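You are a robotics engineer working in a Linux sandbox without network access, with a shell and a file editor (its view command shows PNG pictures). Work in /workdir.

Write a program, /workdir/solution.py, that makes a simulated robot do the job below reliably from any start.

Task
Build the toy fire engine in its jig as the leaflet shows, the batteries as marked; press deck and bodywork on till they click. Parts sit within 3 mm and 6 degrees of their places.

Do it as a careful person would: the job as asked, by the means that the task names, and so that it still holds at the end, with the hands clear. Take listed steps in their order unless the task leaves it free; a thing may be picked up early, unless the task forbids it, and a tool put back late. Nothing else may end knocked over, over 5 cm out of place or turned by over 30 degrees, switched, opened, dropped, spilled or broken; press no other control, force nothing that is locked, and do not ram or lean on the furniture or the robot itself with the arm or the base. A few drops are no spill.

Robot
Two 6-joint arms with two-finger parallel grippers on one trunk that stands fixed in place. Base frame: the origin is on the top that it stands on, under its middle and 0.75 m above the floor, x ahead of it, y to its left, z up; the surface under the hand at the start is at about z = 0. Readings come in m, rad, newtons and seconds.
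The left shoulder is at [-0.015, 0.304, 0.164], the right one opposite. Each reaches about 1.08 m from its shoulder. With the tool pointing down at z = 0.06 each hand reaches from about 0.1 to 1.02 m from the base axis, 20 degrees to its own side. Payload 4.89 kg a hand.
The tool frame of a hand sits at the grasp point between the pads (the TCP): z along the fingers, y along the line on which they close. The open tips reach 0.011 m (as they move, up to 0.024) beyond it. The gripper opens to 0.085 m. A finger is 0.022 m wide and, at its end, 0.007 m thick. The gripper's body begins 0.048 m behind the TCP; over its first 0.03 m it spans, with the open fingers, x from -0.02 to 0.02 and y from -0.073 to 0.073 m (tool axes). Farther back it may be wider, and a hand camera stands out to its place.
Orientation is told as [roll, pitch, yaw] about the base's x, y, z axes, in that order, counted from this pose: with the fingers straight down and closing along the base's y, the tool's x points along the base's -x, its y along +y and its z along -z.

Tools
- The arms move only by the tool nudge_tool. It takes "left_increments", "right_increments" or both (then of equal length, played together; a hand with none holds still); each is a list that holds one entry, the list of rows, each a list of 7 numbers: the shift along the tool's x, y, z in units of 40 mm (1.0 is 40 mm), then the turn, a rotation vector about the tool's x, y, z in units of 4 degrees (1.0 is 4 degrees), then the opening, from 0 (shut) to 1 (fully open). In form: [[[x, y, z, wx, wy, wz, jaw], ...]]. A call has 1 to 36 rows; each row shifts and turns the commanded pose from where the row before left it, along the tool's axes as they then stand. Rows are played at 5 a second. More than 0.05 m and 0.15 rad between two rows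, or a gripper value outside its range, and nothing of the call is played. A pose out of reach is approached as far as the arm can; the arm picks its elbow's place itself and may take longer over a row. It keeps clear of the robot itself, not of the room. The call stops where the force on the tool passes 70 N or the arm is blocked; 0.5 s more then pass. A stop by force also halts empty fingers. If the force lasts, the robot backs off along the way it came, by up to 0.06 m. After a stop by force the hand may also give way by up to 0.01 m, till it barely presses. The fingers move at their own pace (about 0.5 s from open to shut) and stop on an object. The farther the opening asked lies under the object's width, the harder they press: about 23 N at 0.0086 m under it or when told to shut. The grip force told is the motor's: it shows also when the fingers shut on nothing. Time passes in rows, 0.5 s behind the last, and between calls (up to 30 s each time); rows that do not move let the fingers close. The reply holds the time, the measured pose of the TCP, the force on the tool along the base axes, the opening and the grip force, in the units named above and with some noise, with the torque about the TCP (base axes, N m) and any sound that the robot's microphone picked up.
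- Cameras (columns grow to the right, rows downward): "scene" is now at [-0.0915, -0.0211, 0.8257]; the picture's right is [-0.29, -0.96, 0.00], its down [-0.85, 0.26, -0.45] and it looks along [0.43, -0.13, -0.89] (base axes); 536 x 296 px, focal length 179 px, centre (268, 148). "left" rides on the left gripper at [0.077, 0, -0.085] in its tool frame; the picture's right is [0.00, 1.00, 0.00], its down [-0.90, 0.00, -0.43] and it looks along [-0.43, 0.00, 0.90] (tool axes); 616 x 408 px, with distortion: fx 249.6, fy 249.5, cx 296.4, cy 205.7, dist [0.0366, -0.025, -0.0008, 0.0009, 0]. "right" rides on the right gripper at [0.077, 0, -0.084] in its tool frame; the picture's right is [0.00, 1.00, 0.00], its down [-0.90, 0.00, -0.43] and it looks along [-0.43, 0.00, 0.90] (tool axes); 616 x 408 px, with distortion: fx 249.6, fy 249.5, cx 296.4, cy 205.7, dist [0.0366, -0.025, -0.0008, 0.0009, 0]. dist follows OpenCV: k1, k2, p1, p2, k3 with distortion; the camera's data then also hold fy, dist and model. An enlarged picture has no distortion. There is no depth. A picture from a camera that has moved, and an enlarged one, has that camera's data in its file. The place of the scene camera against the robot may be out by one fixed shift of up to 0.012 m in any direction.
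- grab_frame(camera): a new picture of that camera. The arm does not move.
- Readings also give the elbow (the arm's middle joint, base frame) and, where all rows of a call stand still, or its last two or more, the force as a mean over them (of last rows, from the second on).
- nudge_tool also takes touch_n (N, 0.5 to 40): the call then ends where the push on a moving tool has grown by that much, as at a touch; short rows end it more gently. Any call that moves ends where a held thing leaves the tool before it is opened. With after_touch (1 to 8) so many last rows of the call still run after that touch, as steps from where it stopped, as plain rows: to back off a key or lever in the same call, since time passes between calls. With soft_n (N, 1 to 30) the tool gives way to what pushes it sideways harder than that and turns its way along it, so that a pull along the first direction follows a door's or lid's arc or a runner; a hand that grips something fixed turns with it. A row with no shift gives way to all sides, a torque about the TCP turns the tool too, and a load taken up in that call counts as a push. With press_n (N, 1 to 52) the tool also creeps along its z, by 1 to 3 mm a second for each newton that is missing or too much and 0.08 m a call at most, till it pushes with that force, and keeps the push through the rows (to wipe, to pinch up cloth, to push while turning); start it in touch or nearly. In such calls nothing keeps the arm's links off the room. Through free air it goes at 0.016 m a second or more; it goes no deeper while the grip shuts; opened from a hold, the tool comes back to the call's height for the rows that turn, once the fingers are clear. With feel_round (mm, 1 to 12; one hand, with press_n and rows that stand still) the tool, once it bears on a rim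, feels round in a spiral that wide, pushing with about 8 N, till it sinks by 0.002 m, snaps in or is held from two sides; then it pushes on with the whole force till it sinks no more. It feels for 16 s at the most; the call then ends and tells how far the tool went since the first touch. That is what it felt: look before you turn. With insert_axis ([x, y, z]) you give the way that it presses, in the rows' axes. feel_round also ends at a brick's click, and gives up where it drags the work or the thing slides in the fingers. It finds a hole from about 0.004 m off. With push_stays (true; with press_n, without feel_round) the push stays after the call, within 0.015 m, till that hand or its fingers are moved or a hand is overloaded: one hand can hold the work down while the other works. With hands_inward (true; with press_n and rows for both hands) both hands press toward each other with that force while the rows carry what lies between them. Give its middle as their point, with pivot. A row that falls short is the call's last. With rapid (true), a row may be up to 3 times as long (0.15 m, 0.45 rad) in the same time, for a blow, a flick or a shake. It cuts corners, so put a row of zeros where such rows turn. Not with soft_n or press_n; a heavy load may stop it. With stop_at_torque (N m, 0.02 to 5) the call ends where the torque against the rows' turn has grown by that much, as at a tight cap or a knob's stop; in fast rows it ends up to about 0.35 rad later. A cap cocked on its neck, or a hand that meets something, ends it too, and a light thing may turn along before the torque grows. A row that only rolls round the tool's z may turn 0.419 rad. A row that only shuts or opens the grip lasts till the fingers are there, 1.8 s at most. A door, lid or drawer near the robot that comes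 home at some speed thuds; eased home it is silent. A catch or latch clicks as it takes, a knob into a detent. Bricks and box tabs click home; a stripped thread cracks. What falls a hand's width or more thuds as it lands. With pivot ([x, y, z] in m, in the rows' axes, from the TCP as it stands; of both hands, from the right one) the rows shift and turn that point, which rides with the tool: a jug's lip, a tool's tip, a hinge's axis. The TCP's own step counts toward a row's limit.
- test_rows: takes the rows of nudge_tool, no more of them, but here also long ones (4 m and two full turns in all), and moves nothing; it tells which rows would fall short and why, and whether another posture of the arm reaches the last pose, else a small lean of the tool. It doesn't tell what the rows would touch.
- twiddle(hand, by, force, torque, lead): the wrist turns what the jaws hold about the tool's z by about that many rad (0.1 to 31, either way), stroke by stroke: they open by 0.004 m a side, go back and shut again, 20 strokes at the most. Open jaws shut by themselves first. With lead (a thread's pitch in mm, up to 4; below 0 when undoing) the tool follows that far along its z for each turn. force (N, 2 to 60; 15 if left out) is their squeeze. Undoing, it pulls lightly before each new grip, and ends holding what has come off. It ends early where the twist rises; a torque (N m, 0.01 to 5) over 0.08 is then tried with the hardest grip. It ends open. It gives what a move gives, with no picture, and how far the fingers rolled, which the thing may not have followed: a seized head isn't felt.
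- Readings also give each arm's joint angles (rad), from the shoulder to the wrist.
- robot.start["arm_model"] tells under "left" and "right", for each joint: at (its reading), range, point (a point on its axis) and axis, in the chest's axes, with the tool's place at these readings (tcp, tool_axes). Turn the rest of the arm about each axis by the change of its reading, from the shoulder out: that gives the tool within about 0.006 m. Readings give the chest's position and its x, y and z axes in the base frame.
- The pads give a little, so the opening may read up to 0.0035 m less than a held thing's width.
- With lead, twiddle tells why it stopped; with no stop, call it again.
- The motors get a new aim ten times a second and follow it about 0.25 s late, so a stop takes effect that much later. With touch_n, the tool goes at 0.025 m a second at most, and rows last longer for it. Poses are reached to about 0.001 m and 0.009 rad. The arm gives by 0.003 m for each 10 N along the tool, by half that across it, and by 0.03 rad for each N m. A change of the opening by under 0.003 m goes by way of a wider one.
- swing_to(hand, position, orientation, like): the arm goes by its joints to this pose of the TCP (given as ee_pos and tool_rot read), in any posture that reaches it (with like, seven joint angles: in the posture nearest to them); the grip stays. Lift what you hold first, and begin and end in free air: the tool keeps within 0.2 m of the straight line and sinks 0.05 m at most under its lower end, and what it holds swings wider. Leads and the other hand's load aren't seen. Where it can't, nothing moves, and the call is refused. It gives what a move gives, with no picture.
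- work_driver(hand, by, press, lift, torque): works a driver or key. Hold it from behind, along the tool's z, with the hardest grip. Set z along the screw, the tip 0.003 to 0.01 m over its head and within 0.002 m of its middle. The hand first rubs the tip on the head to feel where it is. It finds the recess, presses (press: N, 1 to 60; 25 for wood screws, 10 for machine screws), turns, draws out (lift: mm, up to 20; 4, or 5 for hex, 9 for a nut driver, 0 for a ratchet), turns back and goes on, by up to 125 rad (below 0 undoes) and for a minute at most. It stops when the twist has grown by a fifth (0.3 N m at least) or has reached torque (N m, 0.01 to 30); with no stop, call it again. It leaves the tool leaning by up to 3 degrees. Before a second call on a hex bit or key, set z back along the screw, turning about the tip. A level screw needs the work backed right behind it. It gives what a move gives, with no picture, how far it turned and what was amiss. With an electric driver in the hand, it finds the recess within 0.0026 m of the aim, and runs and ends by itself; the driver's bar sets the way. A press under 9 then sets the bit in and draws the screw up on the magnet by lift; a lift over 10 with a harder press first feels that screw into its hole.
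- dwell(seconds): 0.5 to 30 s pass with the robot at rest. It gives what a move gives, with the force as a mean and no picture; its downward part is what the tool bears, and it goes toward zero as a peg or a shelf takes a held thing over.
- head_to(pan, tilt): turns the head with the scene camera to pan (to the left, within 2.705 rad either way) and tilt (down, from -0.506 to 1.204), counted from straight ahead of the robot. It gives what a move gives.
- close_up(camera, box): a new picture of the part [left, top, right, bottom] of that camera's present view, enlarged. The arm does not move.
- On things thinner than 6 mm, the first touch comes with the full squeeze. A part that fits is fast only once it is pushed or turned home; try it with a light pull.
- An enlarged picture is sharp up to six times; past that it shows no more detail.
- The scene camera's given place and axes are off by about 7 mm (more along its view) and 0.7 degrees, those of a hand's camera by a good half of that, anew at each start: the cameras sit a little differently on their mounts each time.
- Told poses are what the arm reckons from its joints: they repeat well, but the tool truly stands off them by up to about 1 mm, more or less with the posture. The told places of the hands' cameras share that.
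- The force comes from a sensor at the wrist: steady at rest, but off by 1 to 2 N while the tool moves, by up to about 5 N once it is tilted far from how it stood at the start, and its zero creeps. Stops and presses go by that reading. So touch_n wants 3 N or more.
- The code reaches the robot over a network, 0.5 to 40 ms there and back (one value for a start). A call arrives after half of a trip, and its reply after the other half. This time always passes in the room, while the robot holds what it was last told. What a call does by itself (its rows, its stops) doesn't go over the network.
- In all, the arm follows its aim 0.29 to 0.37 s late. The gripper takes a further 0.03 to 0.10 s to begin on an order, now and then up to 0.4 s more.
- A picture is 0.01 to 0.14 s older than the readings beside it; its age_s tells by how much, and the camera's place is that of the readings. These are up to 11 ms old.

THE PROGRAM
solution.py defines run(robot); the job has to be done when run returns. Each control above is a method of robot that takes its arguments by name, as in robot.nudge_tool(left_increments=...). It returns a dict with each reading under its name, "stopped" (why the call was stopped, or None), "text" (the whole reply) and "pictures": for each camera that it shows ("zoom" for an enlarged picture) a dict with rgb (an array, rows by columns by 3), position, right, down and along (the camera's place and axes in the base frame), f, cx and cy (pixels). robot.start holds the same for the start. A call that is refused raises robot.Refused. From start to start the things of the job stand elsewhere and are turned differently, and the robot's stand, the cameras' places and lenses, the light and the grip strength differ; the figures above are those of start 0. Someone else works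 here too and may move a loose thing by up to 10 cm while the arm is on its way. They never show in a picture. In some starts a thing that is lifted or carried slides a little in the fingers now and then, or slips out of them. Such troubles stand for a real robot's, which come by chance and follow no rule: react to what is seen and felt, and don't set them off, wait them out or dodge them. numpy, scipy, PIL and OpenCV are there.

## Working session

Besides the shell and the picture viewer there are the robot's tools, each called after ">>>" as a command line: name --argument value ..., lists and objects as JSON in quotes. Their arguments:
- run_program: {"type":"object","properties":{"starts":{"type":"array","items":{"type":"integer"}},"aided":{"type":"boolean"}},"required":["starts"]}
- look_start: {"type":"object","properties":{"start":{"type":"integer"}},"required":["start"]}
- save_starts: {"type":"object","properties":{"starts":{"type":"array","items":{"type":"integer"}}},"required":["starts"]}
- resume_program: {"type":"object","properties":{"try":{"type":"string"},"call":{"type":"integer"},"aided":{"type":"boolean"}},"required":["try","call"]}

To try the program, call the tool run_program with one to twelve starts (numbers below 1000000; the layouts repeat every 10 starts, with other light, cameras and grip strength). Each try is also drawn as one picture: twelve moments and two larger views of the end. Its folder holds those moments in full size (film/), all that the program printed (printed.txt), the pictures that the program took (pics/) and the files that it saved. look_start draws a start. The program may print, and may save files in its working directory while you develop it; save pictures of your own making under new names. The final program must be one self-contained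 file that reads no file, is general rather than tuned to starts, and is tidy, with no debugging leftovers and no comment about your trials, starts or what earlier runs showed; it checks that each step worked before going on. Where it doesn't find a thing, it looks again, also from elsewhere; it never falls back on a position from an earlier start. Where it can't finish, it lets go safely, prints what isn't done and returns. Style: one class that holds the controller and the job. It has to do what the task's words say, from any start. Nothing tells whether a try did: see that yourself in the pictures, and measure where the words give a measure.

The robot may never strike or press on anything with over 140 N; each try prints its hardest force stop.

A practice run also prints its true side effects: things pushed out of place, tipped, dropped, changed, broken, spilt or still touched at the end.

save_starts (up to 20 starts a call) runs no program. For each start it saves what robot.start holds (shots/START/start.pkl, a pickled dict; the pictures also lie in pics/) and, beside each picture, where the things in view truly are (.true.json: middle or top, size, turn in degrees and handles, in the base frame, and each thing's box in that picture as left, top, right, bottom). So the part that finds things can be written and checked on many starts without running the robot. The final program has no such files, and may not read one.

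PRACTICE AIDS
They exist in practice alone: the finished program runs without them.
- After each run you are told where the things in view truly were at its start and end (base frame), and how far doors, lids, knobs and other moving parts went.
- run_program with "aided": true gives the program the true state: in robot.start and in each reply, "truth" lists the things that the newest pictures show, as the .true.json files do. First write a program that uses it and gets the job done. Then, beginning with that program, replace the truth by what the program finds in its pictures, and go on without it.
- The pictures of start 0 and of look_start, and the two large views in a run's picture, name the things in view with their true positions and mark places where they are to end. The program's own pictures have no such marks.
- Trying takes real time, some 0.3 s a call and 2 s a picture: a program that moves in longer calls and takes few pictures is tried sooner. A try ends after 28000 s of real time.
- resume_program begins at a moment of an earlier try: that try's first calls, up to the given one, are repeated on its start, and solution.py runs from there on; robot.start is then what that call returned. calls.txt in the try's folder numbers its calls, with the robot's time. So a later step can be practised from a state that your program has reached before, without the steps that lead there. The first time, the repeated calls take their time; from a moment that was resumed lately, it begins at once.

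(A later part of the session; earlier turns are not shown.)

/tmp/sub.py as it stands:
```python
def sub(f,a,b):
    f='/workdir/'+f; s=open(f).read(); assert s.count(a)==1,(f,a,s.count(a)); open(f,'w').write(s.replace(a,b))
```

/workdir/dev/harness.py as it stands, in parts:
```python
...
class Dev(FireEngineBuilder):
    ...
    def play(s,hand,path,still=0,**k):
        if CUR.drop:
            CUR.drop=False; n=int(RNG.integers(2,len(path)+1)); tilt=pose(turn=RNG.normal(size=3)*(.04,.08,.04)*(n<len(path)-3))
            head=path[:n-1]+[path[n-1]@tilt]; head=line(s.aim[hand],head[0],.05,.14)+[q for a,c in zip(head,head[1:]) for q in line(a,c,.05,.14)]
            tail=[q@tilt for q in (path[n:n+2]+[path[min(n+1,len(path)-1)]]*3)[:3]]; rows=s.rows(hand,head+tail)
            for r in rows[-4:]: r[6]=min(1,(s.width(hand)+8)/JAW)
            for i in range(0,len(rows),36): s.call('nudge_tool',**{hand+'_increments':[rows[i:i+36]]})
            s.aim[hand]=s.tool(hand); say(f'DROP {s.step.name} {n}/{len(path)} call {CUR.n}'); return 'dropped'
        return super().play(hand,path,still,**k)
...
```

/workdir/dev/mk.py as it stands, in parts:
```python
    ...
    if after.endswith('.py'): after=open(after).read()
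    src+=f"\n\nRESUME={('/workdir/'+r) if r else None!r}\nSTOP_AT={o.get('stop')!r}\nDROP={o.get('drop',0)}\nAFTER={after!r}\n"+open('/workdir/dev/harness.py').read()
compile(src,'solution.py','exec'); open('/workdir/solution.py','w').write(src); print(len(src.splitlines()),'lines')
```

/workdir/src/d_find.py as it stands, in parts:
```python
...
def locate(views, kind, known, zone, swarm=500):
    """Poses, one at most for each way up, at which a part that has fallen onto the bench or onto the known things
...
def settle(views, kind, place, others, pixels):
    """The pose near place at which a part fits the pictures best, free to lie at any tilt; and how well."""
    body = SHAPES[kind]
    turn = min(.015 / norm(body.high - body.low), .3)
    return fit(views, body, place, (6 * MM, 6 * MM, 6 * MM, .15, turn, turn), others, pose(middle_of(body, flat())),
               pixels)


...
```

```bash
cd /workdir && cat src/f_job.py
```

```text
def loose_part(kind, place, sure=False):
    """A part that is not yet put on. sure: its front is told from its back; barred lists the (hand, tool pose)
    with which it could not be taken."""
    return Record(kind=kind, pose=place, sure=sure, barred=[])


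def fallen_over(part):
    return part.pose[2, 2] < .8


def take_of(plan):
    """The tool's pose at which a plan grips its part."""
    return plan.part.pose @ plan.alike @ plan.hold


def sway_of(kind):
    """How far a long part may tip in the fingers (rad)."""
    return .2 * (np.ptp(SHAPES[kind].corners[:, 0]) > .1)


def sag_of(kind):
    """How far a part may come to hang below where it is meant to, by sliding and tipping in the fingers."""
    return 14 * MM + .8 * sway_of(kind) * np.ptp(SHAPES[kind].corners[:, 0]) / 2


def load_of(plan):
    """The outline of a plan's part in the frame of the tool that holds it."""
    return moved(inv(plan.hold), SHAPES[plan.part.kind].outline)


# ---------------------------------------------------------------- the controller and the job

class FireEngineBuilder:
    """Finds the jig and the parts with the hand cameras and puts the parts on in the leaflet's order."""

    def __init__(self, robot):
        self.robot, self.now = robot, robot.start
        self.lens = robot.start.get('pictures')
        self.aim = {hand: self.tool(hand) for hand in SIDE}     # the pose asked for
        self.jaw = {hand: JAW for hand in SIDE}                 # the opening asked for (mm)
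        self.snaps = self.pops = 0                              # joints heard to click home, and to come apart
        self.clicked = set()                                    # the parts that have clicked under a push
        self.mount = {}                                         # each calibrated camera's error on its mount
        self.active = None                                      # the hand that is not parked
        self.jig = None
        self.built = {'jig': Record(kind='jig', pose=flat())}   # poses in the jig's frame
        self.loose = []                                         # parts on the bench, poses in the base frame
        self.fixed = shape((GREY, [block(530, 800, -1500, 1500, 0, 270)]))      # all else on the bench
        self.vacant = np.zeros(BENCH_CELLS, bool)               # the cells seen to be free of that
        self.bumps = []                                         # what the fingers met on their way to this part
        self.plus_forward = {}                                  # how the battery bays are marked
        self.step = STEPS[0]

    # ------------------------------------------------------------ moving

    def call(self, name, **arguments):
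        reply = getattr(self.robot, name)(**arguments)
        if 'left_ee_pos' in reply:
            self.now = reply
        heard = ' '.join(told for told in reply['text'].splitlines() if told.startswith('heard'))
        self.snaps += heard.count('snap')
        self.pops += heard.count('pop')
        return reply

    def tool(self, hand):
        roll, pitch, yaw = self.now[hand + '_tool_rot']
        return flat(*self.now[hand + '_ee_pos'], yaw) @ pose(turn=(0, pitch, 0)) @ pose(turn=(roll, 0, 0)) @ DOWN

    def width(self, hand):
        return self.now[hand + '_grip_width'] / MM

    def rows(self, hand, path):
        steps = [inv(a) @ b for a, b in zip([self.aim[hand], *path], path)]
        return [[*map(float, (*s[:3, 3] / .04, *turn_of(s) / np.radians(4))), self.jaw[hand] / JAW] for s in steps]

    def play(self, hand, path, still=0, **options):
        """Runs a path and then rests for so many rows; tells why it stopped short, or None."""
        rows, stopped = self.rows(hand, path + path[-1:] * still), None
        for first in range(0, len(rows), 36):
            stopped = stopped or self.call('nudge_tool', **{hand + '_increments': [rows[first:first + 36]]},
                                           **options)['stopped']
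        astray = norm((self.tool(hand) - path[-1])[:3, 3]) > (2 if still else 8) * MM
        self.aim[hand] = between(path[-1], self.tool(hand), 1 if stopped or astray else .35 * bool(still))
        return stopped

    def move(self, hand, goal, step=.03, **options):
        return self.play(hand, line(self.aim[hand], goal, step), **options)

    def set_jaw(self, hand, width):
        self.jaw[hand] = float(np.clip(width, 0, JAW))
        self.play(hand, [self.aim[hand]])

    def reaches(self, hand, path):
        """Asks the robot whether the arm can follow the path."""
        every = len(path) // 34 + 1
        try:
            reply = self.call('test_rows', **{hand + '_increments': [self.rows(hand, path[::-every][::-1])]})
        except self.robot.Refused:
            return True
        return not any('fall short' in key for key in reply)

    def travel(self, hand, goal, opening=JAW, still=2):
        """Takes the empty hand to a pose in free air, the other one parked; tells whether it got there. Where it
        meets something, it returns the way it came."""
        self.take_turn(hand)
        start = self.aim[hand]
        path = route(hand, start, goal, self.room(hand), max(opening, self.width(hand)))
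        if path is None or not self.reaches(hand, path):
            return False
        self.jaw[hand] = min(opening, JAW)
        stopped = self.play(hand, path, still)
        if stopped:
            back = [start, *path][np.argmin([norm(tool - self.aim[hand]) for tool in path])::-1]
            self.play(hand, line(self.aim[hand], back[0]) + back)
        return not stopped

    def take_turn(self, hand):
        """Gets the other hand out of the way."""
        idle = other(hand)
        start, goal = self.aim[idle], self.parking(idle)
        if norm(start[:3, 3] - goal[:3, 3]) > .02:
            room = self.bench() + arm_scene(hand, self.tool(hand), JAW)
            high = raised(start, max(goal[2, 3] - start[2, 3], 0))
            self.play(idle, route(idle, start, goal, room, JAW) or line(start, high) + swing(idle, high, goal, .33))
        self.active = hand

    def parking(self, hand):
        """Behind the bench, unless this step leaves the engine in the way of the shoulder as it turns."""
        if self.jig is None:
            return aside(hand, 1.2)
        engine = self.assembly() + [(SHAPES[self.step.kind], self.seat_of(self.step))]
        free = limbs_clear(hand, [aside(hand, bearing) for bearing in np.arange(.3, 2.4, .1)], engine)
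        return aside(hand, 2.4 if free else .35)

    def hands_for(self, point):
        """The hands, the one that suits this spot first."""
        return sorted(SIDE, key=lambda hand: abs(base_of(hand)[1] - point[1]) - .5 * (hand == self.active))

    # ------------------------------------------------------------ what stands where

    def assembly(self, jig=None):
        jig = self.jig if jig is None else jig
        return [] if jig is None else [(SHAPES[part.kind], jig @ part.pose) for part in self.built.values()]

    def things(self, without=None):
        return self.assembly() + [(SHAPES[part.kind], part.pose) for part in self.loose if part is not without]

    def bench(self, without=None):
        return [*self.things(without), *self.bumps, *[(body, flat()) for body in (self.fixed, WALL, MAST)],
                *[(FOOT, pose(base_of(hand))) for hand in SIDE]]

    def room(self, hand, without=None):
        """All that this hand has to keep clear of."""
        return self.bench(without) + arm_scene(other(hand), self.parking(other(hand)), JAW)

    def zone(self):
        """The cells of the bench that belong to this job."""
        near = True if self.jig is None else np.abs(BENCH[..., 1] - self.jig[1, 3]) < .62
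        return (BENCH[..., 0] < .64) & near

    def lying(self, kind):
        return [part for part in self.loose if part.kind == kind]

    def missing(self, kind):
        """How many parts of a kind are neither put on nor known to lie somewhere."""
        return sum(step.kind == kind and step.name not in self.built for step in STEPS) - len(self.lying(kind))

    def forget(self, part):
        self.loose = [rest for rest in self.loose if rest is not part]

    def seat_of(self, step, jig=None):
        turn = PI * (step.kind == 'battery' and not self.plus_forward.get(step.name))
        return (self.jig if jig is None else jig) @ self.built[step.on].pose @ step.seat @ flat(yaw=turn)

    def at_turn(self, step):
        """A copy of the builder that sees the bench as it will be when this step comes."""
        later, index = copy(self), STEPS.index(step)
        later.built, later.step = dict(self.built), step
        for earlier in STEPS[:index]:
            later.built.setdefault(earlier.name, Record(kind=earlier.kind, pose=later.seat_of(earlier, flat())))
        later.loose = [part for part in self.loose if any(part.kind == rest.kind for rest in STEPS[index:])]
        return later

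    # ------------------------------------------------------------ looking

    def frame(self, hand):
        """A whole picture of the hand's camera, sorted by hues."""
        picture = self.call('grab_frame', camera=hand)['pictures'][hand]
        robot = [link for arm in SIDE for link in arm_scene(arm, self.tool(arm), self.width(arm))] + [(MAST, flat())]
        return sorted_by_hues(as_view(picture, self.mount.get(hand, flat()), robot))

    def close_up(self, hand, points, border=25 * MM):
        """An enlarged picture of these points and what is round them."""
        whole = self.lens[hand]
        size, mount = np.array(whole['rgb'].shape[1::-1]), self.mount.get(hand, flat())
        lens = Record(camera=self.tool(hand) @ CAMERA @ mount, f=whole['f'], centre=(whole['cx'], whole['cy']))
        pixels = np.clip(project(lens, points), 0, size)
        margin = border * lens.f / norm(points.mean(0) - lens.camera[:3, 3])
        half = size / 2 * np.clip(((np.ptp(pixels, axis=0) + 2 * margin) / size).max(), 1 / 6, .98)
        middle = np.clip((pixels.min(0) + pixels.max(0)) / 2, half, size - half)
        picture = self.call('close_up', camera=hand, box=[*map(float, (*middle - half, *middle + half))])
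        return as_view(picture['pictures']['zoom'], mount, [(gripper(round(self.width(hand))), self.tool(hand))])

    def overlook(self, x, y, height=.47):
        """A picture from above a spot, by the hand at work if it can get there; [] if neither can."""
        for hand, slant in itertools.product(self.hands_for((x, y)), (0, .3, -.3, -.6)):
            toward = np.arctan2(y - base_of(hand)[1], x - base_of(hand)[0])
            goal = viewpoint((x, y, 0), height, 0, slant, toward)
            if arm_allows(hand, [goal], JAW) and (self.jig is None or self.calibrate(hand)) and self.travel(hand, goal):
                return [self.frame(hand)]
        return []

    def look_round(self, points, count):
        """Enlarged pictures of these points from up to so many sides."""
        middle, views, sides = (points.min(0) + points.max(0)) / 2, [], []
        distance = max(.2, .9 * np.ptp(points, axis=0).max())
        for hand in self.hands_for(middle):
            goals = [(toward, far, viewpoint(middle, distance + far, yaw_of(self.aim[hand]) + turn, .4, toward))
                     for far in (0, .08, .2) for turn in (0, 1.5, -1.5, PI) for toward in np.arange(8) * PI / 4]
            while goals and len(views) < count:
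                goals.sort(key=lambda entry: -norm(entry[2] - self.aim[hand]) - 20 * entry[1])
                toward, _, goal = goals.pop()
                if (all(abs(wrap(toward - side)) > 1.5 for side in sides) and arm_allows(hand, [goal], JAW + 20)
                        and self.calibrate(hand) and self.travel(hand, goal)):
                    views.append(self.close_up(hand, points))
                    sides.append(toward)
            if len(views) > 1:
                break
        return views

    def identify(self, views, kind, count):
        """The poses of up to count things of a kind that lie as they were laid out, besides the known ones."""
        body, known, zone = SHAPES[kind], self.things(), self.zone()
        hints = [(score * share_in_sight(view, body, place), place, view) for view in views
                 for score, place in candidates(view, kind, known, zone)]
        tried, found, chosen = [], [], []
        for score, place, view in sorted(hints, key=lambda hint: -hint[0]):
            if len(tried) < 2 + 3 * count and sum(norm(place[:2, 3] - xy) < .025 for xy in tried) < 2:
                tried.append(place[:2, 3])
                place, quality = recognise(view, kind, place, known)
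                found.append((score + 2 * quality, quality, place))
        for _, quality, place in sorted(found, key=lambda entry: -entry[0]):
            if quality > .3 and all(norm(place[:2, 3] - taken[:2, 3]) > .022 for taken in chosen):
                chosen.append(place)
        return chosen[:count]

    def search_for(self, kind, views, hints=()):
        """Finds one more part of a kind, however it lies, or near one of these poses; tells whether it did."""
        body, known = SHAPES[kind], self.things()
        tall = [(Record(solids=[solid for solid in self.fixed.solids if solid.corners[:, 2].max() > .1]), flat())]
        views = [masked(view, tall) for view in views]
        zone = self.zone() & (mat_in(views) | footprint(known)) & ~footprint(tall)
        guesses = [settle(views, kind, place, known, (3, 2, 1)) for place in (*locate(views, kind, known, zone), *hints)]
        guesses += [(place, 1.) for place in self.identify(views, kind, 1)]
        guesses = [place for place, _ in sorted(guesses, key=lambda guess: -guess[1])]
        for _ in range(2):
            if not guesses:
                break
            spot = middle_of(body, guesses[0])
            here = [norm(middle_of(body, place) - spot) < .04 for place in guesses]
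            self.loose.append(loose_part(kind, guesses[0]))
            close = self.look_round(moved(guesses[0], body.corners), 3)
            self.loose.pop()
            closer = locate([sorted_by_hues(view) for view in close], kind, known, norm(BENCH - spot[:2], axis=2) < .04)
            place, quality = best_fit(close, kind, [*itertools.compress(guesses, here), *closer], known)
            if quality > .3:
                self.loose.append(loose_part(kind, tidied(kind, place), sure=True))
                return True
            guesses = [place for place, tried in zip(guesses, here) if not tried]
        return False

    def find_jig(self):
        for y in (-.3, .2, -.7, -.05, .5, -.5):
            for place in self.identify(self.overlook(.33, y), 'jig', 2):
                self.jig = place
                if self.calibrate(min(SIDE, key=lambda hand: norm(base_of(hand) - place[:3, 3]))):
                    return True
                self.jig = None
        return False

    def calibrate(self, hand):
        """Finds the camera's error on its mount from the jig, seen from several sides; the first hand also fixes
        the jig's place and tells its front from its back."""
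        if hand in self.mount:
            return True
        body, middle, first = joined(self.assembly(flat())), self.jig[:3, 3], not self.mount
        toward, seen, lead = np.arctan2(*(middle - base_of(hand))[1::-1]), [], 0
        for shift, yaw, lean in ((.1, 0, 0), (-.1, 0, 0), (0, 0, .45), (0, 1.45, 0), (0, -1.45, 0)):
            goals = [viewpoint(middle + (0, shift, 0), distance, yaw, slant + lean, toward)
                     for distance, slant in ((.28, 0), (.3, -.25), (.3, .3), (.36, .55), (.45, .75), (.55, .85))]
            if not any(arm_allows(hand, [goal], JAW) and self.travel(hand, goal, still=3) for goal in goals):
                continue
            view = self.close_up(hand, moved(self.jig, body.corners))
            fits = [fit([view], body, search(view, body, self.jig @ flat(yaw=turn), (.018, .018, 0, 0, 0, .04)),
                        (.01, .01, .01, .02, .02, .03), pixels=(2, 1, .5)) for turn in (0, PI)[:1 + first]]
            place, quality = fits[0]
            if quality > (.42 if first else .33) and abs(place[2, 3]) < 25 * MM:
                seen.append((view.told, inv(view.told) @ place))
                lead += quality - fits[-1][1]
                self.jig = flat(*place[:2, 3], 0, yaw_of(place)) if first else self.jig
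            elif first and not seen and lean:
                return False
        if len(seen) < 2:
            return False
        self.mount[hand], jig = solve_mount(seen, self.jig, .1 if first else .001)
        self.jig = jig @ flat(yaw=PI * (lead < 0)) if first else self.jig
        return True

    def sweep(self, x, shift):
        """Pictures of the whole bench from above."""
        ys = self.jig[1, 3] + shift + np.linspace(-.48, .48, 5)
        return [view for y in (ys if self.active == 'right' else ys[::-1]) for view in self.overlook(x, y)]

    def survey(self):
        """Finds all parts that are still to be put on, and what else stands on the bench."""
        self.loose, self.bumps, views = [], [], []
        for x, shift in ((.38, 0), (.25, .08)):
            views += self.sweep(x, shift)
            for kind in filter(self.missing, list(LOOKS)[1:]):
                self.loose += [loose_part(kind, place) for place in self.identify(views, kind, self.missing(kind))]
            self.fixed, self.vacant = fixtures(views, self.things(), self.zone())
            if not any(map(self.missing, LOOKS)):
                return
        for kind in LOOKS:
            all(self.search_for(kind, views) for _ in range(self.missing(kind)))
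        self.fixed, self.vacant = fixtures(views, self.things(), self.zone())

    def find_again(self, part):
        """Looks for a part round where it was last, and then all over the bench."""
        self.forget(part)
        x, y, _ = middle_of(SHAPES[part.kind], part.pose)
        views = [view for dx, dy in ((0, -.1), (-.09, 0), (0, .1)) for view in self.overlook(x + dx, y + dy, .38)]
        if (views and self.search_for(part.kind, views, [part.pose])
                or self.search_for(part.kind, views + self.sweep(.33, 0))):
            if norm((self.loose[-1].pose - part.pose)[:3, 3]) < 3 * MM:
                self.loose[-1].barred = part.barred
            else:
                self.bumps = []

    # ------------------------------------------------------------ planning

    def takes(self, part, choice):
        """Those of these grips with which an arm reaches the part as it lies."""
        top, found = moved(part.pose, SHAPES[part.kind].corners)[:, 2].max(), []
        for hand, (alike, cost), grip in itertools.product(SIDE, ALIKE.get(part.kind, [(flat(), 0)]), choice):
            take = part.pose @ alike @ grip.hold
            if (take[2, 2] > -.32 or abs(take[2, 1]) > .75 or not above_mat(take, grip.width)
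                    or any(hand == used and norm(take - tool) < .1 for used, tool in part.barred)):
                continue
            rise = max(.07, top + .025) - moved(take, gripper(round(grip.width)).corners)[:, 2].min()
            if arm_allows(hand, [take, backed(take, rise)]):
                cost += (grip.cost + 1.5 * (hand != self.active) + 1.5 * (hand not in self.mount)
                         + 2 * (1 + take[2, 2]) + 8 * take[2, 1] ** 2)
                found += [Record(part=part, hand=hand, alike=alike, hold=grip.hold, width=grip.width, rise=rise,
                                 opening=grip.width + spare, cost=cost + extra, room=None, lie=flat())
                          for spare, extra in ((16, 0), (7, .6))]
        return found

    def plan(self, takes, goal, entry):
        """The best of these grips for taking the part to the goal, or None."""
        choice, best, dead_ends = [], None, []
        for plan in takes:
            put = goal @ plan.lie @ plan.hold
            tools = np.array([take_of(plan), put, raised(put, entry + .03)])
            if plan.room != 0 and arm_allows(plan.hand, tools):
                arm = posture(plan.hand, tools)
                choice.append((plan.cost + .15 * abs(arm.roll[0] - arm.roll[1]) + .1 * np.abs(arm.roll[:2]).sum()
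                               + 10 * max(arm.span.max() - .72, 0) + 20 * max(.19 - arm.span.min(), 0)
                               + 4 * (1 + put[2, 2]) ** 2, plan))
        for cost, plan in sorted(choice, key=lambda entry: entry[0]):
            if best and cost >= best.cost:
                break
            if (plan.hand, id(plan.hold), id(plan.alike)) in dead_ends:
                continue
            plan.room = self.pick_room(plan) if plan.room is None else plan.room
            cost += (6 * MM - plan.room) / (3 * MM)
            if plan.room and not (best and cost >= best.cost):
                whole = Record(**dict(vars(plan), cost=cost, goal=goal @ plan.lie, entry=entry))
                if self.fits_goal(whole) and self.carry_path(whole, take_of(plan)):
                    best = whole
                else:
                    dead_ends.append((plan.hand, id(plan.hold), id(plan.alike)))
        return best

    def pick_room(self, plan):
        """The least room that the hand has while it comes down on the part and shuts; 0 where it is too little."""
        take, room = take_of(plan), self.room(plan.hand, plan.part)
        tools = [take, backed(take, plan.rise)]
        if (not all(arm_allows(plan.hand, tools, width) for width in (plan.opening, plan.width))
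                or not limbs_clear(plan.hand, tools, room)
                or shaft_gap(take, plan.opening, .03, [(SHAPES[plan.part.kind], plan.part.pose)]) < 2 * MM):
            return 0
        least = min(shaft_gap(take, plan.opening, plan.rise, room), shaft_gap(take, plan.width, .03, room))
        return least if least > 1.2 * MM else 0

    def fits_goal(self, plan):
        """Whether the hand has room to bring the part down to its goal and to let go."""
        put, room, opening = plan.goal @ plan.hold, self.room(plan.hand, plan.part), plan.width + RELEASE
        return (arm_allows(plan.hand, [put], opening, load_of(plan)) and limbs_clear(plan.hand, [put], room)
                and shaft_gap(raised(put, SHORT), opening, plan.entry + .03, room) > .4 * MM)

    def carry_path(self, plan, start):
        """The way of the held part from this pose of the tool to above its goal, or None."""
        sag = sag_of(plan.part.kind)
        return route(plan.hand, start, raised(plan.goal @ plan.hold, plan.entry + sag),
                     self.room(plan.hand, plan.part), plan.width, load_of(plan), sag)

    def direct_plan(self, part):
        """The best way of the part to its place in the present step, or None."""
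        choice = [grip for grip in GRIPS[part.kind] if grip.lean <= 30 and not fallen_over(part)]
        return self.plan(self.takes(part, choice), self.seat_of(self.step), self.step.entry)

    def free_spots(self, part):
        """Poses on bare mat with room all round for the part, those that suit the arm nearest to the jig first."""
        free = self.vacant & self.zone() & (np.abs(BENCH[..., 0] - .28) < .22) & ~footprint(self.bench(part))
        room = cv2.distanceTransform(free.astype(np.uint8), cv2.DIST_L2, 3) * CELL
        base, grid = min(map(base_of, SIDE), key=lambda base: norm(base - self.jig[:3, 3])), BENCH[::8, ::8]
        grid, spots = grid[free[::8, ::8]], []
        for yaw in np.arange(12) * PI / 6:
            outline = moved(flat(yaw=yaw), SHAPES[part.kind].outline[::3])[:, :2]
            least = at_cells(room, grid[:, None] + outline).min(1)
            spots += [(4 * max(abs(norm(xy - base[:2]) - .38) - .07, 0) + norm(xy - part.pose[:2, 3])
                       + .05 * abs(wrap(yaw - yaw_of(part.pose))) + 20 * max(.03 - margin, 0), flat(*xy, 0, yaw))
                      for xy, margin in zip(grid, least) if margin > .012]
        return [spot for _, spot in sorted(spots, key=lambda entry: entry[0])]

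    def relay_plan(self, part, step):
        """A way to set the part down on a spot from which it can go straight to its place in that step, or None.
        One that has fallen over is set down upright, or else so that it tips back toward that."""
        kind, later, tried = part.kind, self.at_turn(step), []
        takes = self.takes(part, PINCHES[kind] + ([] if fallen_over(part) else GRIPS[kind] + SPARE_GRIPS[kind]))
        for plan in takes:
            plan.lie = least_tilt(SHAPES[kind], plan.hold, plan.width)
            plan.cost += np.inf if plan.lie is None else 12 * norm(turn_of(plan.lie))
        takes = sorted((plan for plan in takes if plan.lie is not None), key=lambda plan: plan.cost)
        takes = list(itertools.islice(filter(self.pick_room, takes), 80))
        later.forget(part)
        for spot in self.free_spots(part) if takes else ():
            if len(tried) < 40 and all(norm((spot - old)[:2, 3]) > .07 or norm(spot - old) > 1.2 for old in tried):
                tried.append(spot)
                plan = later.direct_plan(loose_part(kind, spot)) and self.plan(takes, spot, 0)
                if plan:
                    return plan
        return None
```

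```bash
cd /workdir && cat /tmp/sub.py; PYTHONPATH=/tmp python - <<'E'
from sub import sub
sub('src/f_job.py', """        guesses = [settle(views, kind, place, known, (3, 2, 1)) for place in (*locate(views, kind, known, zone), *hints)]
""", """        guesses = [*locate(views, kind, known, zone), *hints]
        guesses = [settle(views, kind, place, known, (3, 2, 1)) for place in guesses]
""")
sub('dev/harness.py', "n=int(RNG.integers(2,len(path)+1));", "n=int(RNG.integers(2,min(len(path),12)+1));")
E
awk 'length>120{print FILENAME": "FNR}' src/*.py; cat dev/mk.py; python dev/mk.py dev; export OMP_NUM_THREADS=1 OPENBLAS_NUM_THREADS=1; cat dev/s4.py; ls runs/023_start120 | head -50
```

```text
def sub(f,a,b):
    f='/workdir/'+f; s=open(f).read(); assert s.count(a)==1,(f,a,s.count(a)); open(f,'w').write(s.replace(a,b))
"""mk.py final | dev [resume=FILE] [stop=STEP] [after=CODE]"""
import sys,glob
src=''.join(open(f).read() for f in sorted(glob.glob('/workdir/src/*.py')))
if sys.argv[1]=='dev':
    o=dict(a.split('=',1) for a in sys.argv[2:]); r=o.get('resume')
    after=o.get('after','all(b.put_on(s) for s in STEPS)')
    if after.endswith('.py'): after=open(after).read()
    src+=f"\n\nRESUME={('/workdir/'+r) if r else None!r}\nSTOP_AT={o.get('stop')!r}\nDROP={o.get('drop',0)}\nAFTER={after!r}\n"+open('/workdir/dev/harness.py').read()
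compile(src,'solution.py','exec'); open('/workdir/solution.py','w').write(src); print(len(src.splitlines()),'lines')
2004 lines
exec(open('/workdir/dev/w.py').read())
for L in map(int,sys.argv[1:] or range(10)):
    t0=time.time(); r=simulate(world(L)); print(L,'%.0fs'%(time.time()-t0),*r,flush=True)
calls.txt
film
film.png
fit_008.png
fit_011.png
fit_014.png
fit_017.png
fit_020.png
fit_038.png
fit_051.png
fit_059.png
fit_067.png
fit_070.png
fit_073.png
fit_093.png
fit_096.png
fit_099.png
fit_102.png
fit_110.png
fit_118.png
fit_121.png
fit_124.png
fit_132.png
fit_140.png
fit_143.png
fit_146.png
fit_154.png
fit_162.png
fit_165.png
fit_168.png
fit_171.png
fit_179.png
fit_187.png
fit_190.png
fit_193.png
fit_213.png
fit_216.png
fit_220.png
fit_223.png
fit_231.png
fit_239.png
fit_242.png
fit_247.png
fit_250.png
fit_253.png
fit_256.png
fit_259.png
fit_262.png
fit_270.png
fit_280.png
```

```bash
cd /workdir && cat src/a_geom.py src/b_parts.py
```

```text
import itertools
from copy import copy
from functools import lru_cache
from types import SimpleNamespace as Record

import cv2
import numpy as np
from numpy.linalg import inv, norm
from scipy.optimize import least_squares
from scipy.spatial import ConvexHull
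from scipy.spatial.transform import Rotation

MM = 1e-3
PI = np.pi
QUARTER = np.array([[0, 1], [-1, 0]])


# ---------------------------------------------------------------- poses (4 x 4 matrices)

def pose(xyz=(0, 0, 0), turn=(0, 0, 0)):
    m = np.eye(4)
    m[:3, :3] = cv2.Rodrigues(np.array(turn, float))[0]
    m[:3, 3] = xyz
    return m


def twist(six):
    return pose(six[:3], six[3:])


def flat(x=0., y=0., z=0., yaw=0.):
    return pose((x, y, z), (0, 0, yaw))


def moved(m, points):
    return np.asarray(points) @ m[:3, :3].T + m[:3, 3]


def turn_of(m):
    return cv2.Rodrigues(np.ascontiguousarray(m[:3, :3]))[0].ravel()


def yaw_of(m):
    """Heading of a part or of the tool, told by its y axis."""
    return np.arctan2(-m[0, 1], m[1, 1])


def wrap(angle):
    return (angle + PI) % (2 * PI) - PI


def shifted(m, xyz):
    return pose(xyz) @ m


def between(a, b, share):
    return shifted(a @ pose(turn=turn_of(inv(a) @ b) * share), (b - a)[:3, 3] * share)


# ---------------------------------------------------------------- shapes from convex solids (mm)

def block(x0, x1, y0, y1, z0, z1, bevel=0., drop=None):
    """A box; its top edges are bevelled inward by bevel (one figure, or one for each side)."""
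    b = np.broadcast_to(bevel, 4)
    drop = b.max() if drop is None else drop
    points = list(itertools.product((x0, x1), (y0, y1), (z0, z1 - drop)))
    if drop:
        points += itertools.product((x0 + b[0], x1 - b[1]), (y0 + b[2], y1 - b[3]), (z1,))
    return np.array(points, float)


def rounded(x0, x1, y0, y1, z0, z1, c):
    """A box with all its edges chamfered by c."""
    corners = np.array(list(itertools.product((x0, x1), (y0, y1), (z0, z1))), float)
    inward = np.sign(corners.mean(0) - corners) * c
    return np.concatenate([corners + inward * (1 - axis) for axis in np.eye(3)])


def lathe(a, b, profile, axis='z', sides=24):
    """A turned solid round an axis through (a, b), from its (radius, height) profile."""
    t = np.arange(sides) * 2 * PI / sides
    points = np.concatenate([np.stack([a + r * np.cos(t), b + r * np.sin(t), np.full(sides, float(h))], 1)
                             for r, h in profile])
    return points[:, {'z': [0, 1, 2], 'y': [0, 2, 1], 'x': [2, 0, 1]}[axis]]


def peg(x, y, z0, z1, radius, tip=1.):
    return lathe(x, y, [(radius, z0), (radius, z1 - 1.5 * tip), (radius - tip, z1)], sides=18)


def mirrored(solid, x=False, y=False):
    return [solid * (sx, sy, 1) for sx in (1, -1)[:1 + x] for sy in (1, -1)[:1 + y]]


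def along_edges(edges, spacing):
    return np.concatenate([np.linspace(a, b, int(norm(b - a) / spacing) + 2)[:-1] for a, b in edges])


def convex(corners, colour):
    """A convex solid (in m) with its face planes, its edges and the normals of the faces beside each edge."""
    corners = corners * MM
    hull = ConvexHull(corners)
    eq = hull.equations
    pairs = [(i, j, k) for i, beside in enumerate(hull.neighbors) for j, k in enumerate(beside)
             if k > i and eq[i, :3] @ eq[k, :3] < .9999]
    return Record(corners=corners, colour=colour,
                  planes=eq[np.unique(np.round(eq, 5) + 0., axis=0, return_index=True)[1]],
                  edges=np.array([corners[np.delete(hull.simplices[i], j)] for i, j, _ in pairs]),
                  flanks=np.array([eq[[i, k], :3] for i, _, k in pairs]))


def shape(*groups):
    """A rigid thing from (colour, [corners of a convex solid in mm, ...]) groups."""
    solids = [convex(corners, colour) for colour, group in groups for corners in group]
    corners = np.concatenate([solid.corners for solid in solids])
    edges = np.concatenate([solid.edges for solid in solids])
    outline = np.concatenate([corners, along_edges(edges, 5 * MM)])
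    return Record(solids=solids, corners=corners, low=corners.min(0), high=corners.max(0), edges=edges,
                  boxes=np.array([(solid.corners.min(0), solid.corners.max(0)) for solid in solids]),
                  flanks=np.concatenate([solid.flanks for solid in solids]),
                  outline=outline[np.unique(np.round(outline / (4 * MM)), axis=0, return_index=True)[1]])


def middle_of(body, place):
    return moved(place, (body.low + body.high) / 2)


def joined(scene):
    """One shape from several (shape, pose)."""
    return shape(*[(solid.colour, [moved(place, solid.corners) / MM]) for body, place in scene
                   for solid in body.solids])


def within(points, low, high):
    return points[np.flatnonzero(cv2.inRange(points[None], low, high))]


def gap(points, scene, limit):
    """The least distance from the points to a scene of (shape, pose); limit where all are farther."""
    for body, place in scene:
        middle = middle_of(body, place)
        half = np.abs(place[:3, :3]) @ (body.high - body.low) / 2 + limit
        near = within(points, middle - half, middle + half)
        if not len(near):
            continue
        near = (near - place[:3, 3]) @ place[:3, :3]
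        boxes = body.boxes + [[-limit], [limit]]
        for index in np.flatnonzero(((boxes[:, 0] < near.max(0)) & (boxes[:, 1] > near.min(0))).all(1)):
            planes, close = body.solids[index].planes, within(near, *boxes[index])
            limit = np.maximum((planes[:, :3] @ close.T + planes[:, 3:]).max(0),
                               norm(close - np.clip(close, *body.boxes[index]), axis=1)).min(initial=limit)
            if not limit:
                return 0.
    return limit


# ---------------------------------------------------------------- the kit (mm; x is the front, z = 0 the underside)

MAT, CREAM, STEEL, WHITE = (105, 150, 122), (240, 232, 175), (150, 150, 150), (222, 222, 216)
GREY, DARK, CLOTH, BLACK, HOSE = (150, 152, 158), (85, 83, 84), (60, 56, 56), (38, 38, 38), (190, 185, 165)
GLOSS = (38, 38, 39)    # a black that turns white where it mirrors a lamp
RED, ORANGE, YELLOW, GREEN, BLUE = (195, 38, 38), (225, 115, 45), (230, 195, 45), (28, 125, 82), (35, 70, 200)

AXLES_X, BAY_X, BAY_Y, MARK_X, FLOOR = (-114, -42, 100), -77.5, 14, 15, 4


def chassis_solids():
    solids = [block(-123, 130, -25.1, 25.1, 0, FLOOR), block(-130, -123, -6, 25.1, 0, FLOOR),
              block(-130, -123, -25.1, -18, 0, FLOOR), peg(-122, 14, FLOOR, 29.7, 3), peg(119, 0, FLOOR, 29.7, 3),
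              block(-31.7, -28.7, -10, 10, FLOOR, 10, (.3, 1, .3, .3), 1.5),
              block(86.7, 89.7, -10, 10, FLOOR, 10, (1, .3, .3, .3), 1.5)]
    one_side = [block(-130, 130, 25.1, 28, 0, 8.8),
                *[block(x0, x1, y, y + 3, FLOOR, 10, (.3, .3, 1, .3), 1.5)
                  for x0, x1, y in ((-28, -5, 13.7), (32, 48, 13.7), (53, 86, 10.7))],
                block(BAY_X - 25, BAY_X + 25, BAY_Y + 7.6, BAY_Y + 10.5, FLOOR, 8.8, (.3, .3, 1, .3), 1.5),
                block(BAY_X - 25, BAY_X + 25, BAY_Y - 10.6, BAY_Y - 7.7, FLOOR, 8.8, (.3, .3, .3, 1), 1.5),
                block(BAY_X + 25.7, BAY_X + 28.7, BAY_Y - 8, BAY_Y + 8, FLOOR, 15.9, (1, .3, .3, .3), 1.5),
                block(BAY_X - 28.7, BAY_X - 25.7, BAY_Y - 8, BAY_Y + 8, FLOOR, 15.9, (.3, 1, .3, .3), 1.5)]
    for x in AXLES_X:
        one_side += [block(x - 7, x + 7, 19, 24.4, FLOOR, 10.4),
                     block(x - 7, x - 2.3, 19, 24.4, FLOOR, 21.2, (.5, 2.2, 1.3, 1.3), 2.2),
                     block(x + 2.3, x + 7, 19, 24.4, FLOOR, 21.2, (2.2, .5, 1.3, 1.3), 2.2)]
    return solids + [half for solid in one_side for half in mirrored(solid, y=True)]


def spot(x, y, z, radius):
    """The mouth of a hole in a level face."""
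    return lathe(x, y, [(radius, z), (radius, z + .1)])


SHAPES = dict(
    jig=shape(
        (CREAM, [block(-158, 158, -52, 52, 0, 7.3), block(-130.7, 130.7, -24.2, 24.2, 7, 22, 1),
                 block(-130.7, -123.7, -17.2, -6.9, 21, 29, (0, 1.5, 1.5, 1.5), 3),
                 *mirrored(block(130.9, 139, -20, 20, 7, 29, (3, 1, 1.5, 1.5), 3), x=True),
                 *mirrored(block(-18, -6, 28.7, 36.8, 7, 29.3, (1.5, 1.5, 3, 0), 3), y=True),
                 *mirrored(block(62, 74, 28.7, 36.8, 7, 29.3, (1.5, 1.5, 3, 0), 3), y=True)]),
        (STEEL, mirrored(lathe(148.3, 41, [(5.7, 7), (5.7, 8.5)]), True, True))),
    chassis=shape(
        (DARK, chassis_solids()),
        (WHITE, [bar for x in (BAY_X - MARK_X, BAY_X + MARK_X)
                 for bar in mirrored(block(x - 4.7, x + 4.7, BAY_Y - 1.1, BAY_Y + 1.1, FLOOR, FLOOR + .1), y=True)])),
    axle=shape(
        (BLACK, mirrored(lathe(0, 21.7, [(19.7, 29), (21.7, 31), (21.7, 41), (19.7, 43)], 'y', 32), y=True)),
        (WHITE, [lathe(0, 21.7, [(5.6, -10.2), (5.6, 10.2)], 'y')]),
        (STEEL, [lathe(0, 21.7, [(1.5, -29), (1.5, 29)], 'y', 18),
                 *mirrored(lathe(0, 21.7, [(13.4, 43), (13.4, 43.3)], 'y'), y=True)])),
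    battery=shape(
        (GREEN, [lathe(0, 7, [(7, -24.7), (7, 9.9)], 'x')]),
        (WHITE, [lathe(0, 7, [(7, 9.9), (7, 23.7)], 'x')]),
        (STEEL, [lathe(0, 7, [(5.6, -24.9), (5.6, -24.7)], 'x'), lathe(0, 7, [(2.7, 23.7), (2.7, 25)], 'x')])),
    gearbox=shape((GLOSS, [block(-57, 21, -12.8, 12.8, 0, 21.4, 1), block(21, 57, -9.8, 9.8, 0, 21.4, 1)])),
    deck=shape(
        (GREY, [block(-130, 130, -28, 28, 0, 21), block(71.6, 127.2, -25.1, 25.1, 21, 27.3, 1.5),
                peg(-52, 0, 21, 28.5, 3), peg(48.4, 0, 21, 28.5, 3),
                *mirrored(peg(-110.5, 14.5, 21, 35, 2.5), y=True), *mirrored(peg(88.8, 11, 27.3, 32.7, 2.5), y=True)]),
        (WHITE, [block(130, 136, -28, 28, 2, 12, 1)]),
        (BLACK, [spot(-122, 14, 21, 3.2)])),
    reel=shape(
        (ORANGE, [lathe(0, 0, [(13, 0), (13, 2)], sides=32), lathe(0, 0, [(13, 17.6), (13, 19.6)], sides=32)]),
        (HOSE, [lathe(0, 0, [(12.3, 2), (12.3, 17.6)], sides=32)]),
        (BLACK, [spot(0, 0, 19.6, 3.2), spot(0, 0, -.1, 3.2)])),
    seat=shape((CLOTH, [rounded(-11, 11, -20, 20, 0, 9.4, 1), rounded(-11, 11, -20, 20, 9.4, 15, 2),
                        rounded(-11, -4, -20, 20, 13, 33, 2)])),
    tank=shape(
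        (RED, [block(-71, 71, -28, 28, 0, 44, 1), peg(-59, 0, 44, 51, 2.5), peg(-41, 0, 44, 51, 2.5)]),
        (WHITE, [block(54, 60, -13, 13, 44, 58)])),
    cab=shape((RED, [block(-31, 31, -28, 28, 0, 52, 1.5), *mirrored(peg(13, 13, 52, 58.5, 2.5), y=True)])),
    turntable=shape((YELLOW, [lathe(0, 0, [(19, 0), (19, 13.2), (18.2, 14)], sides=32), peg(-6, 0, 14, 21, 2.5),
                              peg(9, 0, 14, 21, 2.5), block(-18, -14.5, -8, 8, 14, 24, .8)]),
                    (BLACK, mirrored(spot(9, 0, -.1, 3), x=True))),
    lightbar=shape(
        (BLUE, [rounded(-7, 7, -22, 22, 0, 8.2, 1), rounded(-7, 7, -22, 22, 8.2, 15, 2.5)]),
        (WHITE, [block(-7.2, 7.2, -4, 4, 8.2, 15.3)])),
    ladder=shape(
        (WHITE, [block(-82, -51, -13, 13, 0, 12), *mirrored(block(-51, 82, 9.9, 13, 0, 12), y=True),
                 *[block(x - 1.5, x + 1.5, -9.9, 9.9, 0, 3.5) for x in range(-40, 78, 13)]]),
        (DARK, [spot(-74, 0, 12, 3), spot(-59, 0, 12, 3)])))


# ---------------------------------------------------------------- the leaflet

def step(name, on, x, y, z, entry, click=False):
    """A part's place on the one that carries it; entry is how far above that place it first meets a guide."""
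    return Record(name=name, kind=name.split()[-1], on=on, seat=flat(x * MM, y * MM, z * MM), entry=entry * MM,
                  click=click)


STEPS = [step('chassis', 'jig', 0, 0, 22, 7.3),
         *[step(name + ' axle', 'chassis', x, 0, -9.8, 10.8) for name, x in zip(('rear', 'middle', 'front'), AXLES_X)],
         step('left battery', 'chassis', BAY_X, BAY_Y, FLOOR, 11.9),
         step('right battery', 'chassis', BAY_X, -BAY_Y, FLOOR, 11.9),
         step('gearbox', 'chassis', 29, 0, FLOOR, 6),
         step('deck', 'chassis', 0, 0, 9, 21, click=True),
         step('left reel', 'deck', -110.5, 14.5, 21, 14), step('right reel', 'deck', -110.5, -14.5, 21, 14),
         step('seat', 'deck', 88.8, 0, 27.3, 5.4),
         step('tank', 'deck', -7, 0, 21, 7.5, click=True), step('cab', 'deck', 99, 0, 21, 39.3, click=True),
         step('turntable', 'tank', -50, 0, 44, 7, click=True), step('lightbar', 'cab', 13, 0, 52, 6.5, click=True),
         step('ladder', 'turntable', 68, 0, 14, 7, click=True)]

# Where each kind of part is pressed, to click it home or to feel how it sits, and the opening that takes the
# fingers past what it carries (mm).
TOPS = dict(chassis=[(-12, 0, FLOOR, 0), (68, 0, FLOOR, 0)], axle=[(0, 36, 43.4, 0), (0, -36, 43.4, 0)],
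            battery=[(-10, 0, 14, 0), (10, 0, 14, 0)], gearbox=[(-40, 0, 21.4, 0), (40, 0, 21.4, 0)],
            deck=[(0, 0, 21, 0), (143, 0, 12, 0)], reel=[(0, 0, 19.6, 0)], seat=[(-7.5, 0, 33, 0)],
            tank=[(0, 0, 44, 30)], cab=[(-10, 0, 52, 30)], turntable=[(1, 0, 14, 30)], lightbar=[(0, 0, 15.3, 0)],
            ladder=[(-66, 0, 12, 0)])

# (turn that leaves a part as it is, cost of gripping it so)
ALIKE = dict(
    axle=[(flat(yaw=flip) @ flat(z=.0217) @ pose(turn=(0, spin, 0)) @ flat(z=-.0217), 6 * spin ** 2 + abs(spin))
          for flip in (0, PI) for spin in np.radians([0, 15, -15, 30, -30])],
    reel=[(flat(yaw=k * PI / 6), 0) for k in range(12)], lightbar=[(flat(), 0), (flat(yaw=PI), 0)])

# The ways up in which a part may come to lie: upright, on its back, on its sides and on its ends.
WAYS_UP = [pose(turn=PI / 2 * np.array(quarters))
           for quarters in ((0, 0, 0), (2, 0, 0), (1, 0, 0), (-1, 0, 0), (0, 1, 0), (0, -1, 0))]


def tidied(kind, place):
    """The pose with a rolling part's top turned up, and with a part that lies flat on the mat set exactly so."""
    body = SHAPES[kind]
    middle = pose(middle_of(body, flat()))
    if kind in ('axle', 'battery'):
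        axis = np.eye(3)[int(kind == 'axle')]
        up = place[2, :3]
        place = place @ middle @ pose(turn=axis * np.arctan2(np.cross((0, 0, 1), up) @ axis, up[2])) @ inv(middle)
    if kind == 'reel' and place[2, 2] < 0:
        place = place @ middle @ WAYS_UP[1] @ inv(middle)
    up = max(WAYS_UP, key=lambda way: way[2, :3] @ place[2, :3])[2, :3]
    level = place @ middle @ pose(turn=np.cross(up, place[2, :3])) @ inv(middle)
    level = shifted(level, (0, 0, -moved(level, body.corners)[:, 2].min()))
    return level if misplaced(body, place, level) < 2.5 * MM else place


def misplaced(body, a, b):
    """How far the corners of a thing at one pose lie from those at another, at the most."""
    return norm(moved(a, body.corners) - moved(b, body.corners), axis=1).max()
```

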